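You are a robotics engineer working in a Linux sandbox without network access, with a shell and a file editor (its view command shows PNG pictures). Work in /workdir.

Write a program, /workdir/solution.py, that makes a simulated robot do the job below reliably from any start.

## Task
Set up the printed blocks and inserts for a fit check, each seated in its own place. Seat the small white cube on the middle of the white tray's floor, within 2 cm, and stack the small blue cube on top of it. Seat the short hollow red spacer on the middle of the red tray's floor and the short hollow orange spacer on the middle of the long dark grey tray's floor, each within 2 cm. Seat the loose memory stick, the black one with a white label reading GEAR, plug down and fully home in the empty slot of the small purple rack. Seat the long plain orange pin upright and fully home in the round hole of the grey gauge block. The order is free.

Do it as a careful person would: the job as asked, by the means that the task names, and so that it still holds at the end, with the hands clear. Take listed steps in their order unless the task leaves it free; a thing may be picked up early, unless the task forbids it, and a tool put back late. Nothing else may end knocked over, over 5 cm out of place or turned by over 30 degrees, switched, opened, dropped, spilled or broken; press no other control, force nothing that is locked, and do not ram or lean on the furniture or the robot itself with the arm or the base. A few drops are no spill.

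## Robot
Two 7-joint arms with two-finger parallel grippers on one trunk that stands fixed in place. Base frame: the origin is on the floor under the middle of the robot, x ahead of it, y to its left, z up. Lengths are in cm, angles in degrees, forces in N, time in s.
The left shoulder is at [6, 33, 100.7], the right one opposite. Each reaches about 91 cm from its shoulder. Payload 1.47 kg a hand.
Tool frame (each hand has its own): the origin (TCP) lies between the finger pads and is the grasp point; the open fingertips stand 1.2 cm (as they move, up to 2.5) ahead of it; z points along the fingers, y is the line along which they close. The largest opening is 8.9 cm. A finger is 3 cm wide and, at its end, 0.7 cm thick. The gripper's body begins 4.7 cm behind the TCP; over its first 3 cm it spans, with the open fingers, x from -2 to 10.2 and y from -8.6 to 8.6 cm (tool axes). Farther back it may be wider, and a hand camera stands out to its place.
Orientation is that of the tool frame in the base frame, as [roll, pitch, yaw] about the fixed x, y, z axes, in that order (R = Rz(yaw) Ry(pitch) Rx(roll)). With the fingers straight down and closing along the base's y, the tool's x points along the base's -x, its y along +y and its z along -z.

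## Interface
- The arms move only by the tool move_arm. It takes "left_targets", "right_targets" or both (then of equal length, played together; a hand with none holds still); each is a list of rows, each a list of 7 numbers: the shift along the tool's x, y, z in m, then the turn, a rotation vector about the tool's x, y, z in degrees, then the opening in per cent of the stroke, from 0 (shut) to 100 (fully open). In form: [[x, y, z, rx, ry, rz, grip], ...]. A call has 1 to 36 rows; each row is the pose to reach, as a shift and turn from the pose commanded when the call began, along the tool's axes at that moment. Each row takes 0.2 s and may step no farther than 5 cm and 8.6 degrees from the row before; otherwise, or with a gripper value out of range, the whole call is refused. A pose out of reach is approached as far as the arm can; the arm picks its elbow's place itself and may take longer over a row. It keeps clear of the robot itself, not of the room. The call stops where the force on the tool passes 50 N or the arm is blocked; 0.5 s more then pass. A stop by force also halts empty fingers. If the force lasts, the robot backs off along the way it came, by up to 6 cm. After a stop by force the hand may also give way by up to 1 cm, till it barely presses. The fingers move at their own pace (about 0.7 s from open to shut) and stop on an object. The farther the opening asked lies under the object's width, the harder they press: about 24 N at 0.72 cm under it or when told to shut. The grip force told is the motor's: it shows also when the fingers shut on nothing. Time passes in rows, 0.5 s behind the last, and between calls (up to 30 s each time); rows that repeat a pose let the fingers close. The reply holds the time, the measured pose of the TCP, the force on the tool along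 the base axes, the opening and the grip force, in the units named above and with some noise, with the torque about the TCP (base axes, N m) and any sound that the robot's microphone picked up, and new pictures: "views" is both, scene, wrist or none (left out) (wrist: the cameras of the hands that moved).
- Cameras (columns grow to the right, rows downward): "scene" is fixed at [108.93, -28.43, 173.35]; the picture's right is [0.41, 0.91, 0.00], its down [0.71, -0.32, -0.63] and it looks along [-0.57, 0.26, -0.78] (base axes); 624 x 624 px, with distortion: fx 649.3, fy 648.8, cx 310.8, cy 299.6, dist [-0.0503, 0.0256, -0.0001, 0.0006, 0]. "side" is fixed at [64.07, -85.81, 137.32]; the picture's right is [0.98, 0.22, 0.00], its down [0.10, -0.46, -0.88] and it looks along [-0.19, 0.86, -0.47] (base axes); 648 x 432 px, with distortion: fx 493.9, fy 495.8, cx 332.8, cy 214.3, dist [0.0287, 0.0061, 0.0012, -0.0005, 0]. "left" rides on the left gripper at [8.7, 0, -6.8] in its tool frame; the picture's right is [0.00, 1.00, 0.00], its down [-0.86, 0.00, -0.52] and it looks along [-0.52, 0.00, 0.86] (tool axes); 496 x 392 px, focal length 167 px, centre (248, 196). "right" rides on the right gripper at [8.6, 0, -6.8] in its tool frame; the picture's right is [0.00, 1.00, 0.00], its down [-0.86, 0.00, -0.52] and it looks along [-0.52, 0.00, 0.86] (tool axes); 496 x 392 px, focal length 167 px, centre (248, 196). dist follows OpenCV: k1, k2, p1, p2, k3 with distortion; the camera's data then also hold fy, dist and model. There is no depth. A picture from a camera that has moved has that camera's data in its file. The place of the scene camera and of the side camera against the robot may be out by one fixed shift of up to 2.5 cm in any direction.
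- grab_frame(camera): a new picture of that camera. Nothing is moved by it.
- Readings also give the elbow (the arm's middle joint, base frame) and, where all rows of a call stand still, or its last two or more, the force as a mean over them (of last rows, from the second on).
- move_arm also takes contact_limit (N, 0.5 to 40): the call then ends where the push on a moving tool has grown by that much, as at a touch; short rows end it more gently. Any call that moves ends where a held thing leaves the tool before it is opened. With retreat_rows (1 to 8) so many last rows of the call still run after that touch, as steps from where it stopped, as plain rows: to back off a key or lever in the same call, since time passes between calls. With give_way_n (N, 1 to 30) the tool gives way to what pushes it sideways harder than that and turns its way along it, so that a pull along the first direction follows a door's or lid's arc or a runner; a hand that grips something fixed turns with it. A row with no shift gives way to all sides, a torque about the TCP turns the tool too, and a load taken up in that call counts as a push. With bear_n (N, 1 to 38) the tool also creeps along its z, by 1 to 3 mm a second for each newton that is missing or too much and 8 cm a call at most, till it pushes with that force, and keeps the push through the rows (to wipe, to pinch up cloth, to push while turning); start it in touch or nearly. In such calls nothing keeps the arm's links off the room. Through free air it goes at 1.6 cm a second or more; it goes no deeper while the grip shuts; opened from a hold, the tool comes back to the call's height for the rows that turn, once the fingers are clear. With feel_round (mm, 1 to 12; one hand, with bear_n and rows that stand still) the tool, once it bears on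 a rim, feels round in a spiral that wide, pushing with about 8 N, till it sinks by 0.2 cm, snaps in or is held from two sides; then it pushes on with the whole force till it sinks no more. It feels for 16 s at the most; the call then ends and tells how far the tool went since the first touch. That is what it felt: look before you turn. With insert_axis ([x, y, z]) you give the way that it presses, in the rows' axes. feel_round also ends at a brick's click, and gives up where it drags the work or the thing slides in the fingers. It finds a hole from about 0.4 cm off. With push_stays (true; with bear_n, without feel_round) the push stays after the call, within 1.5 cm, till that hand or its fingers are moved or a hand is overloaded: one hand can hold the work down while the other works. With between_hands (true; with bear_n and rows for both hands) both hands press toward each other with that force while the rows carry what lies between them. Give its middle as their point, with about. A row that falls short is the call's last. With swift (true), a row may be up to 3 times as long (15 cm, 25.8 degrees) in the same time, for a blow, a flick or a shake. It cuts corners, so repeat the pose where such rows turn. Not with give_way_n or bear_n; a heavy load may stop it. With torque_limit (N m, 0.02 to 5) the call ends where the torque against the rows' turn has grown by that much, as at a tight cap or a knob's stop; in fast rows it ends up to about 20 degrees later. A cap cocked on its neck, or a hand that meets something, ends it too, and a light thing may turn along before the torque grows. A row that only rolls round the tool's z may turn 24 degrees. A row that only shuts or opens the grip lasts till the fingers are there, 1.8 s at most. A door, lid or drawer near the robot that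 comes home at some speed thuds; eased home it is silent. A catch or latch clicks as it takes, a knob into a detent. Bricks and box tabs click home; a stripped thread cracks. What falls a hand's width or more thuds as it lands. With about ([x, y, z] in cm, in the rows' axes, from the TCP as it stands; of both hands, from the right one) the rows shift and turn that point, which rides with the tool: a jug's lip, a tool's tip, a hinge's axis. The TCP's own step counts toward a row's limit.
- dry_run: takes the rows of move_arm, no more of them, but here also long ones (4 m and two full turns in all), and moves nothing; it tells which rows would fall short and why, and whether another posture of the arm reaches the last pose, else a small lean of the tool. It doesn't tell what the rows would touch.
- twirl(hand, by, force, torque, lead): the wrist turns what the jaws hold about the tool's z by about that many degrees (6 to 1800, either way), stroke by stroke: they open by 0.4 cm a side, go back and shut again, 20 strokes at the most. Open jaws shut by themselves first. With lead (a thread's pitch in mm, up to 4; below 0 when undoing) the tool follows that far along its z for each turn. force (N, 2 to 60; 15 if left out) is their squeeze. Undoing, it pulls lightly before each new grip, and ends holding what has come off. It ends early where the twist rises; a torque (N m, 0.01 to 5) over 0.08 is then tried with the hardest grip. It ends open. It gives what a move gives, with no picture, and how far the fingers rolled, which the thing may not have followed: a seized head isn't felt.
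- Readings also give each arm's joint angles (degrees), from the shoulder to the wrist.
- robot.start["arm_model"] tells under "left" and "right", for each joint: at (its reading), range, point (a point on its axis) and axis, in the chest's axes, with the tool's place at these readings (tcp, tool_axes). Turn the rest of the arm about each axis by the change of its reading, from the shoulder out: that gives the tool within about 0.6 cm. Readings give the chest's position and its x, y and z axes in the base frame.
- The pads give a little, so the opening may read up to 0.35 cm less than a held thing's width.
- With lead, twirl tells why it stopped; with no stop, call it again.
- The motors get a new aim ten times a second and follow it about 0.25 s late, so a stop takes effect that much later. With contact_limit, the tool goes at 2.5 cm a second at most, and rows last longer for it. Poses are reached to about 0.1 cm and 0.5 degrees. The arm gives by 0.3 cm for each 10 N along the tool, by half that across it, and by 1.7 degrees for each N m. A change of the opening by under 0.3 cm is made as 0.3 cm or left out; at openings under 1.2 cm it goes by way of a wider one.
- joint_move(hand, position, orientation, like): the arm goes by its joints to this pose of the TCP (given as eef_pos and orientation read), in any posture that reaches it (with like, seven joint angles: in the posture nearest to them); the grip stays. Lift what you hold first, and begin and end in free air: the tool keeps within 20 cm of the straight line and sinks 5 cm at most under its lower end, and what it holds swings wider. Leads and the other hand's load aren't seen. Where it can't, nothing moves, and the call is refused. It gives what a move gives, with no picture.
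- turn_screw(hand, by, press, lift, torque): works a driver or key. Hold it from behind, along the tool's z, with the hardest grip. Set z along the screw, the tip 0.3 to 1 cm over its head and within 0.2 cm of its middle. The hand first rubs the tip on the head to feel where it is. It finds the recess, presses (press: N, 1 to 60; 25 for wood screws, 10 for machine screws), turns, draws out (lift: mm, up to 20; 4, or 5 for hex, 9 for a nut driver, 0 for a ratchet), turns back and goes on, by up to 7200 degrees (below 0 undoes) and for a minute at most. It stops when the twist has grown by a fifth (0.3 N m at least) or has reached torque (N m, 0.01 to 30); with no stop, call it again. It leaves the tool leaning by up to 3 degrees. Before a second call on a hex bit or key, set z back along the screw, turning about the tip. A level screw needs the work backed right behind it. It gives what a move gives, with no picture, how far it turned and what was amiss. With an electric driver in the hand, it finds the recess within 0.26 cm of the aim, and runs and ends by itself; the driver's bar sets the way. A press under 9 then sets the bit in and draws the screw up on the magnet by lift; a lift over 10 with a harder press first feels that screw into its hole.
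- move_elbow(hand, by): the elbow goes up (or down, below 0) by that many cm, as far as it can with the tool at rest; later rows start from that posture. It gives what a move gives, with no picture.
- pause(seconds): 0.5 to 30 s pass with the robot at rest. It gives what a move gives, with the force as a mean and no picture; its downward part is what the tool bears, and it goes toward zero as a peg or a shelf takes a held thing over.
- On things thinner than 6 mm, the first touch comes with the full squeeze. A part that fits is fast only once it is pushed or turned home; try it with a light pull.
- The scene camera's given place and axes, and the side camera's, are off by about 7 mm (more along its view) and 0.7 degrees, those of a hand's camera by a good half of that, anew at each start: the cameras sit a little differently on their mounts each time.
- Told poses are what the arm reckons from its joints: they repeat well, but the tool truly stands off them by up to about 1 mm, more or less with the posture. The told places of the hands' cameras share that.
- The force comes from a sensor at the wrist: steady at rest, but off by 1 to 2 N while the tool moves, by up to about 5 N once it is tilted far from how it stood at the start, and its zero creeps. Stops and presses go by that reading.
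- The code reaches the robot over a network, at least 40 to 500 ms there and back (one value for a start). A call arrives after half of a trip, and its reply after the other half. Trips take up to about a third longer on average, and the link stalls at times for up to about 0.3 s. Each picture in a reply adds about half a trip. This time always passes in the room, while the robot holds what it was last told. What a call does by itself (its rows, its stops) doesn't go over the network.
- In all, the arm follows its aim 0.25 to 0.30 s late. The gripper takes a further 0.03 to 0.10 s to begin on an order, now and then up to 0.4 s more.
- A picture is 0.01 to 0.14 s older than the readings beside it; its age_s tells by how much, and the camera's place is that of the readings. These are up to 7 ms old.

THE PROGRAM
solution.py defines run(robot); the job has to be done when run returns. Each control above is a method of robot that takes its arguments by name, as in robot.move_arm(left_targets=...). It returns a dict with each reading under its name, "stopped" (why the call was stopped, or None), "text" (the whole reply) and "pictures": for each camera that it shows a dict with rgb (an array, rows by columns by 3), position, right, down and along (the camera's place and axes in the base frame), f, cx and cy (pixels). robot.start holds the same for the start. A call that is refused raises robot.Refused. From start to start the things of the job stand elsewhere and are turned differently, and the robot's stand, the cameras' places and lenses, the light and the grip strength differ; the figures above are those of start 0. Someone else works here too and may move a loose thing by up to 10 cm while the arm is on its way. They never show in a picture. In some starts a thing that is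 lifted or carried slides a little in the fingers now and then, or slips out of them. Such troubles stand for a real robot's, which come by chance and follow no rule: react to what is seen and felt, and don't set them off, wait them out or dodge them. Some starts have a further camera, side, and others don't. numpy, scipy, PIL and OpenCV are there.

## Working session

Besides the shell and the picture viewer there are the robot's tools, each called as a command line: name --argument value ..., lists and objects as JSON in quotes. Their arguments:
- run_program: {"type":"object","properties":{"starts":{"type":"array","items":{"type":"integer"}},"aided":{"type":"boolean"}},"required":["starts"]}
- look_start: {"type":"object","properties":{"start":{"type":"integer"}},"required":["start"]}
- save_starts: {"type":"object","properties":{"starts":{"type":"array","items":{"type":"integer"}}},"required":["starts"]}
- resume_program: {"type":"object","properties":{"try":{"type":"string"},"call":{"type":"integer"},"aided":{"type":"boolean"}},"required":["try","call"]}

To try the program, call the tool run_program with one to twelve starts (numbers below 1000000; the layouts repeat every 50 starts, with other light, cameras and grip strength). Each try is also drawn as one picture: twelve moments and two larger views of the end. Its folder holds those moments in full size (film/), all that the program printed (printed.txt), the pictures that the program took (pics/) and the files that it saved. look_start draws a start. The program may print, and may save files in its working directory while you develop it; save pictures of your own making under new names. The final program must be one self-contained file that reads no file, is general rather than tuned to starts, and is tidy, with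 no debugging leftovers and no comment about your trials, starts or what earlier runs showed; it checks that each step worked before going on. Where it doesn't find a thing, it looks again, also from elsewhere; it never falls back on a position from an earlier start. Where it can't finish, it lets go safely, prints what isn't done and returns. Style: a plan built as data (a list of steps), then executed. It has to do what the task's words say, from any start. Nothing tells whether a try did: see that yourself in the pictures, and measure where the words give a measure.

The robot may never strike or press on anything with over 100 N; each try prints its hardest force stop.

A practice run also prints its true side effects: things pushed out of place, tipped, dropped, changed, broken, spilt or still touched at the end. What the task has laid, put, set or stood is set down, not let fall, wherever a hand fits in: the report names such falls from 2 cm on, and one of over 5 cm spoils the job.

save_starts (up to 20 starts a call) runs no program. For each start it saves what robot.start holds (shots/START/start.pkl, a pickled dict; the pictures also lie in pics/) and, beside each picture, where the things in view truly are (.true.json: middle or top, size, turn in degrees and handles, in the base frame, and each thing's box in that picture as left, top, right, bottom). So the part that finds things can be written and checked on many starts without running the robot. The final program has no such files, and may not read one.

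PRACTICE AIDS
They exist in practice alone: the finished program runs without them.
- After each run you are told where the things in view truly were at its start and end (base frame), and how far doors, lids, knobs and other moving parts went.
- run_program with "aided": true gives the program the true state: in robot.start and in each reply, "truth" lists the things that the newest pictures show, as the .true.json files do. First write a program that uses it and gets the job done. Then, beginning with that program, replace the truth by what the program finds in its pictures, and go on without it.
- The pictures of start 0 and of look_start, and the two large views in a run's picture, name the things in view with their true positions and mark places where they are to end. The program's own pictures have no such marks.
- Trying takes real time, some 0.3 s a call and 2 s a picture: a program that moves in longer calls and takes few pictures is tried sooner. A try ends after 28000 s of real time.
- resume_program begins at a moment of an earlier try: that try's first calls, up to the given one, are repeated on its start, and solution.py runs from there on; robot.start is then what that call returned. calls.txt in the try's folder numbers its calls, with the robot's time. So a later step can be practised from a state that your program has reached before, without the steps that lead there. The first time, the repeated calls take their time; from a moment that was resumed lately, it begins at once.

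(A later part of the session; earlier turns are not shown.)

```bash
cd /workdir; ls; ls dev runs; cat dev/lib.py; cat solution.py
```

```text
dev
pics
runs
shots
solution.py
start0
dev:
__pycache__
c1.png
crops.py
g.png
g2.png
grid.py
lib.py
m1.png
m2.png
m3.png
mont.py
ov.py
sum2.py
sumstarts.py
t1.py

runs:
002_start0
003_start0
004_start0
005_start1
005_start10
005_start11
005_start12
005_start2
005_start3
005_start4
005_start5
005_start6
005_start7
005_start8
005_start9
import os, sys, pickle, time
import numpy as np
from scipy.spatial.transform import Rotation as Ro
np.set_printoptions(precision=2,suppress=True,linewidth=200)
def tool_R(heading, lean):
    h=np.array([np.cos(np.radians(heading)),np.sin(np.radians(heading)),0]); Z=np.array([0,0,1.])
    c,s=np.cos(np.radians(lean)),np.sin(np.radians(lean))
    z=s*h-c*Z; x=c*h+s*Z
    return np.column_stack([x,np.cross(z,x),z])
class W: last=None; log=[]
class Arm:
    def __init__(s,robot,hand):
        s.r=robot; s.h=hand; W.last=robot.start; s.head=180 if hand=='right' else -180; s.lean=0; s.grip=100
        s.cp,s.cR=s.pose()
    def pose(s):
        return np.array(W.last[s.h+'_eef_pos']), Ro.from_euler('xyz',W.last[s.h+'_orientation'],degrees=True).as_matrix()
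    def go(s,p=None,head=None,lean=None,grip=None,views=None,step=3.0,hold=0,tag='',**kw):
        head=s.head if head is None else head; lean=s.lean if lean is None else lean
        if grip is not None: s.grip=grip
        p0,R0=s.cp,s.cR; p=p0 if p is None else np.array(p,float)
        n=int(max(1,np.ceil(np.linalg.norm(p-p0)/step),np.ceil(np.hypot(head-s.head,lean-s.lean)/7.5)))
        rows=[]
        for k in list(range(1,n+1))+[n]*hold:
            t=k/n
            R=tool_R(s.head+(head-s.head)*t,s.lean+(lean-s.lean)*t)
            rows.append([*(R0.T@(p-p0)*t/100),*Ro.from_matrix(R0.T@R).as_rotvec(degrees=True),s.grip])
        if views: kw['views']=views
        t0=time.time()
        W.last=r=s.r.move_arm(**{s.h+'_targets':[[float(v) for v in r] for r in rows]},**kw)
        s.head,s.lean=head,lean
        q,R=s.pose()
        s.cp,s.cR=(q,R) if r['stopped'] or 'bear_n' in kw else (p,tool_R(head,lean))
        print(len(W.log)+1,tag,s.h,'go',p,head,lean,'err',(q-p),Ro.from_matrix(tool_R(head,lean).T@R).as_rotvec(degrees=True),'stop',r['stopped'],'w',r[s.h+'_grip_width'],r[s.h+'_grasp_force'],'F',r[s.h+'_ft_force'],'j',r[s.h+'_joint angles'],'t',r['time'],round(time.time()-t0,1))
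        extra={k:v for k,v in r.items() if not k.startswith(('left_','right_','chest','right joints','left joints')) and k not in('stopped','text','time','truth','pictures')}
        if extra: print('     ',extra)
        W.log.append(r)
        return r
def truth(name,r=None):
    return [t for t in (r or W.last).get('truth',[]) if t['name']==name]
def show(name):
    print('      TRUTH',[(t.get('centre'),t.get('yaw'),t.get('tilt')) for t in truth(name)])
import sys; sys.path.insert(0,'/workdir/dev')
from lib import *
def both(robot,L,R,l,r):
    out={}
    n=0
    for a,(p,h,le) in ((L,l),(R,r)):
        n=int(max(n,np.ceil(np.linalg.norm(np.array(p)-a.cp)/4),np.ceil(np.hypot(h-a.head,le-a.lean)/8)))
    for a,(p,h,le) in ((L,l),(R,r)):
        p=np.array(p,float)
        out[a.h+'_targets']=[[*map(float,a.cR.T@(p-a.cp)*k/n/100),*map(float,Ro.from_matrix(a.cR.T@tool_R(a.head+(h-a.head)*k/n,a.lean+(le-a.lean)*k/n)).as_rotvec(degrees=True)),100] for k in range(1,n+1)]
        a.cp,a.cR,a.head,a.lean=p,tool_R(h,le),h,le
    W.last=robot.move_arm(views='wrist',**out); W.log.append(W.last)
    print('both',W.last['stopped'],W.last['left_eef_pos'],W.last['right_eef_pos'],W.last['left_joint angles'],W.last['right_joint angles'])
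def aim(p,head,lean,dist):
    R=tool_R(head,lean)
    return np.array(p)-R@(np.array([8.7,0,-6.8])+dist*np.array([-0.517,0,0.856])+np.array([0.856,0,0.517])*dist*0.15)
def run(robot):
    L=Arm(robot,'left'); R=Arm(robot,'right'); W.log.append(robot.start)
    g=np.array(truth('bore gauge')[0]['centre'])
    both(robot,L,R,([44,32,116],-90,20),([44,-32,116],90,20))
    both(robot,L,R,([36,24,116],0,35),([36,-24,116],0,35))
    for A,B,s in ((R,L,1),(L,R,-1)):
        B.go([27,52*s,120],head=0,lean=10)
        for head,lean,dist in ((-40,30,22),(30,45,21),(90,20,21),(160,5,22),(60,0,25)):
            A.go(aim(g,head*s,lean,dist),head=head*s,lean=lean,views='wrist')
    L.go([27,52,120],head=0,lean=10)
    rk=g+[0,-23,0]
    R.go(aim(rk,0,30,18),head=0,lean=30,views='wrist')
    pickle.dump(W.log,open('log.pkl','wb'))
```

View /workdir/start0/pics/000_scene.png

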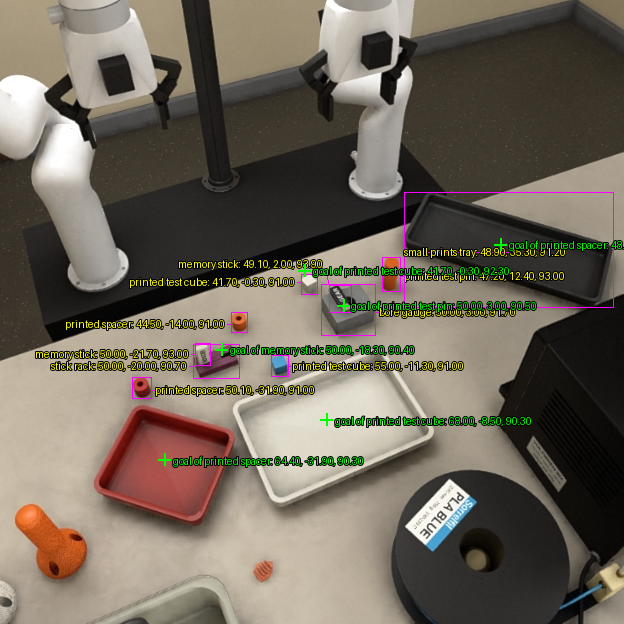

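```bash
cd /workdir; cat dev/grid.py; ls runs/005_start1/pics | head -40; python3 dev/grid.py dev/g.png 3 1 $(ls runs/005_start1/pics/*_left.png runs/005_start1/pics/*_right.png | sort | head -9)
```

```text
import sys,cv2,numpy as np
out=sys.argv[1]; n=int(sys.argv[2]); sc=float(sys.argv[3])
ims=[]
for f in sys.argv[4:]:
    im=cv2.imread(f); im=cv2.resize(im,None,fx=sc,fy=sc,interpolation=cv2.INTER_CUBIC if sc>1 else cv2.INTER_AREA)
    cv2.putText(im,f.split('/')[-1][:-4],(5,20),0,0.6,(0,255,0),2); ims.append(im)
H=max(i.shape[0] for i in ims);W=max(i.shape[1] for i in ims)
M=np.zeros(((len(ims)+n-1)//n*H,n*W,3),np.uint8)
for k,i in enumerate(ims): M[k//n*H:k//n*H+i.shape[0],k%n*W:k%n*W+i.shape[1]]=i
cv2.imwrite(out,M)
000_left.json
000_left.png
000_right.json
000_right.png
000_scene.json
000_scene.png
000_side.json
000_side.png
001_left.json
001_left.png
001_right.json
001_right.png
002_left.json
002_left.png
002_right.json
002_right.png
005_right.json
005_right.png
007_right.json
007_right.png
008_right.json
008_right.png
010_right.json
010_right.png
011_right.json
011_right.png
015_left.json
015_left.png
016_left.json
016_left.png
018_left.json
018_left.png
019_left.json
019_left.png
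021_left.json
021_left.png
024_right.json
024_right.png
```

View /workdir/dev/g.png

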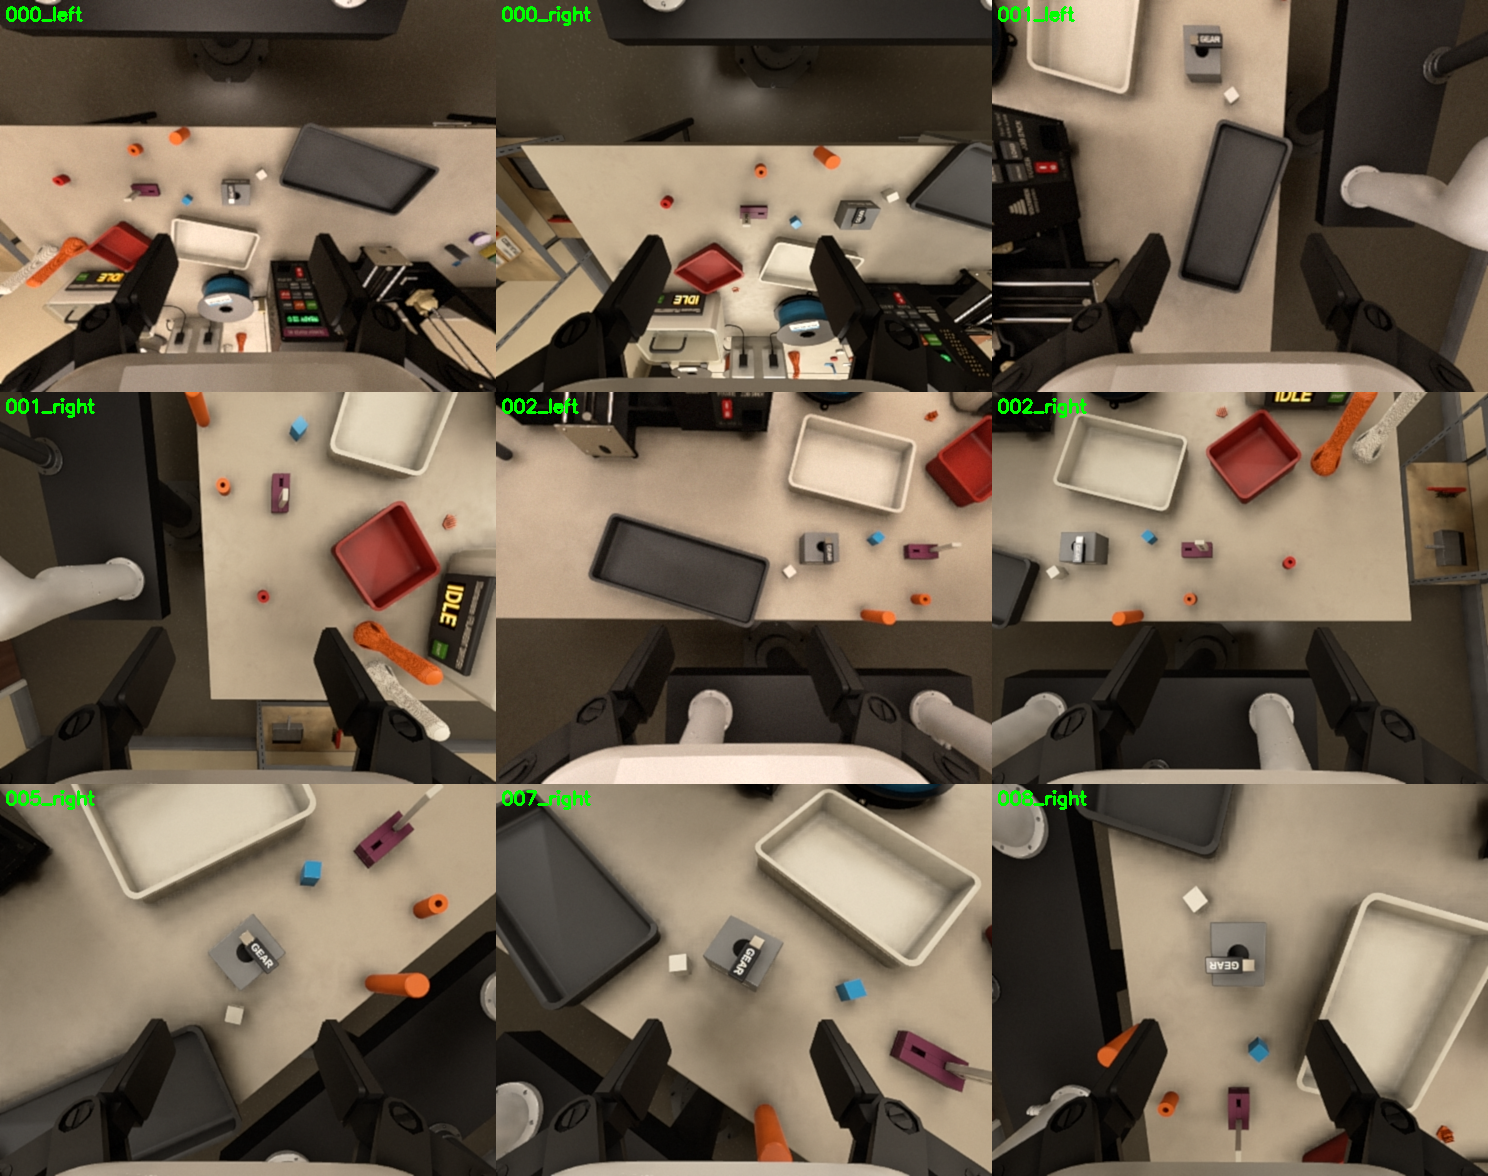

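```bash
cd /workdir; python3 - <<'E'
import pickle,numpy as np
L=pickle.load(open('runs/003_start0/log.pkl','rb'))
names=('printed test cube','printed spacer','printed test pin','memory stick','bore gauge','stick rack','finished parts tray','scrap tray','small prints tray')
s=pickle.load(open('shots/1/start.pkl','rb'))
print([k for k in s])
L1=pickle.load(open('runs/005_start1/log.pkl','rb'))
for t in L1[0]['truth']:
    if t['name'] in names: print({k:v for k,v in t.items() if k not in('box','boxes')})
print(sorted(set(t['name'] for t in L1[0]['truth'])))
for i,r in enumerate(L):
    st=[t for t in r.get('truth',[]) if t['name']=='memory stick']
    print(i,len(r.get('truth',[])),list(r.get('pictures',{})),[(t.get('centre'),t.get('size'),t.get('yaw'),t.get('tilt')) for t in st][:1])
    if i>12:break
print(s['arm_model']['right'])
print({k:v for k,v in L1[2]['pictures']['left'].items() if k!='rgb'})
E
```

```text
['stopped', 'text', 'time', 'left_eef_pos', 'left_orientation', 'left_ft_force', 'left_torque', 'left_grip_width', 'left_grasp_force', 'left_joint angles', 'left_elbow', 'right_eef_pos', 'right_orientation', 'right_ft_force', 'right_torque', 'right_grip_width', 'right_grasp_force', 'right_joint angles', 'right_elbow', 'chest position', 'chest axes', 'pictures', 'arm_model']
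{'name': 'printed test cube', 'centre': [45.2, 14.1, 91.0], 'size': [2.0, 2.0, 2.0], 'yaw': -143.0, 'tilt': 0, 'foot_top_z': [90.0, 92.0]}
{'name': 'finished parts tray', 'top': [68.4, 0.7, 90.3], 'size': [22.4, 14.4], 'yaw': -104.0}
{'name': 'printed test cube', 'centre': [52.7, -4.9, 91.0], 'size': [2.0, 2.0, 2.0], 'yaw': 45.0, 'tilt': 0, 'foot_top_z': [90.0, 92.0]}
{'name': 'printed spacer', 'centre': [47.1, -34.3, 91.0], 'size': [2.4, 2.4, 2.0], 'yaw': 18.0, 'tilt': 0, 'foot_top_z': [90.0, 92.0]}
{'name': 'scrap tray', 'top': [69.4, -26.9, 90.3], 'size': [13.4, 11.4], 'yaw': -53.0}
{'name': 'printed spacer', 'centre': [39.6, -13.9, 91.0], 'size': [2.4, 2.4, 2.0], 'yaw': -55.0, 'tilt': 0, 'foot_top_z': [90.0, 92.0]}
{'name': 'small prints tray', 'top': [45.4, 36.7, 90.3], 'size': [32.4, 12.4], 'yaw': 74.0}
{'name': 'memory stick', 'centre': [49.1, 7.0, 93.9], 'size': [1.8, 0.8, 5.2], 'yaw': -90.0, 'tilt': 90, 'foot_top_z': [93.5, 94.3]}
{'name': 'printed test pin', 'centre': [36.2, -2.7, 93.0], 'size': [2.4, 2.4, 6.0], 'yaw': -3.0, 'tilt': 0, 'foot_top_z': [90.0, 96.0]}
{'name': 'memory stick', 'centre': [50.0, -16.7, 93.0], 'size': [1.8, 0.8, 5.2], 'yaw': -90.0, 'tilt': 0, 'foot_top_z': [90.4, 95.6]}
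{'name': 'stick rack', 'centre': [50.0, -15.0, 90.7], 'size': [6.4, 3.2, 1.4], 'yaw': -90.0, 'tilt': 0, 'foot_top_z': [90.0, 91.4]}
{'name': 'bore gauge', 'centre': [50.0, 8.0, 91.7], 'size': [7.0, 6.0, 3.5], 'yaw': -90.0, 'tilt': 0, 'foot_top_z': [90.0, 93.5]}
{'name': 'small prints tray', 'centre': [45.4, 36.7, 91.2], 'size': [34.0, 14.0, 2.5], 'yaw': 74.0, 'tilt': 0, 'foot_top_z': [90.0, 92.5]}
{'name': 'scrap tray', 'centre': [69.4, -26.9, 91.7], 'size': [15.0, 13.0, 3.5], 'yaw': -53.0, 'tilt': 0, 'foot_top_z': [90.0, 93.5]}
['bore gauge', 'finished parts tray', 'gauge bore', 'left rack slot', 'memory stick', 'printed spacer', 'printed test cube', 'printed test pin', 'scrap tray', 'small prints tray', 'stick rack']
0 15 [] [([49.1, 2.0, 93.9], [1.8, 0.8, 5.2], -90.0, 90)]
1 16 [] [([49.1, 2.0, 93.9], [1.8, 0.8, 5.2], -90.0, 90)]
2 16 [] [([49.1, 2.0, 93.9], [1.8, 0.8, 5.2], -90.0, 90)]
3 16 [] [([49.1, 2.0, 93.9], [1.8, 0.8, 5.2], -90.0, 90)]
4 16 [] [([49.1, 2.0, 93.9], [1.8, 0.8, 5.2], -90.0, 90)]
5 16 ['scene', 'right'] [([49.1, 2.0, 93.9], [1.8, 0.8, 5.2], -90.0, 90)]
6 16 [] [([49.1, 2.0, 93.9], [1.8, 0.8, 5.2], -90.0, 90)]
7 16 ['scene', 'right'] [([49.1, 2.0, 93.9], [1.8, 0.8, 5.2], -90.0, 90)]
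8 16 [] [([49.1, 2.0, 93.9], [1.8, 0.8, 5.2], -90.0, 90)]
9 16 ['scene', 'right'] [([49.2, 2.1, 93.9], [1.8, 0.8, 5.2], -91.0, 90)]
10 16 ['scene', 'right'] [([49.1, 2.1, 101.9], [1.8, 0.8, 5.2], -91.0, 90)]
11 16 ['scene', 'right'] [([44.9, -12.4, 104.6], [1.8, 0.8, 5.2], -1.0, 40)]
12 16 ['scene', 'right'] [([50.0, -18.3, 100.9], [1.8, 0.8, 5.2], 90.0, 1)]
13 16 ['scene', 'right'] [([50.1, -18.3, 94.4], [1.8, 0.8, 5.2], 90.0, 1)]
{'at': [67.0, -29.39, -25.81, 108.57, -12.47, 98.14, -137.67], 'range': [[-175.0, 175.0], [-116.0, 118.0], [-175.0, 175.0], [-3.0, 181.0], [-175.0, 175.0], [-95.0, 178.0], [-175.0, 175.0]], 'point': [[6.0, -33.0, 0.0], [6.0, -33.0, 0.0], [0.38, -46.24, 25.53], [4.1, -43.34, 27.85], [29.49, -22.45, 40.18], [29.49, -22.45, 40.18], [35.1, -17.33, 30.48]], 'axis': [[0.0, 0.0, 1.0], [-0.9205, 0.3907, 0.0], [-0.1918, -0.4517, 0.8713], [-0.6804, 0.701, 0.2137], [0.7316, 0.667, 0.1414], [-0.6737, 0.739, -0.0001], [-0.0001, -0.0003, -1.0]], 'slides': [False, False, False, False, False, False, False], 'tcp': [35.1, -17.34, 15.5], 'tool_axes': [[-1.0, -0.0005, 0.0001], [-0.0005, 1.0, -0.0003], [-0.0001, -0.0003, -1.0]]}
{'position': array([ 39.2 ,  23.99, 126.38]), 'right': array([ 5.1e-03, -1.0e+00,  8.0e-04]), 'down': array([-0.9977, -0.0051, -0.0662]), 'along': array([ 6.620e-02, -5.000e-04, -9.978e-01]), 'f': 166.8, 'cx': 248.0, 'cy': 196.0, 'age_s': 0.044}
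```

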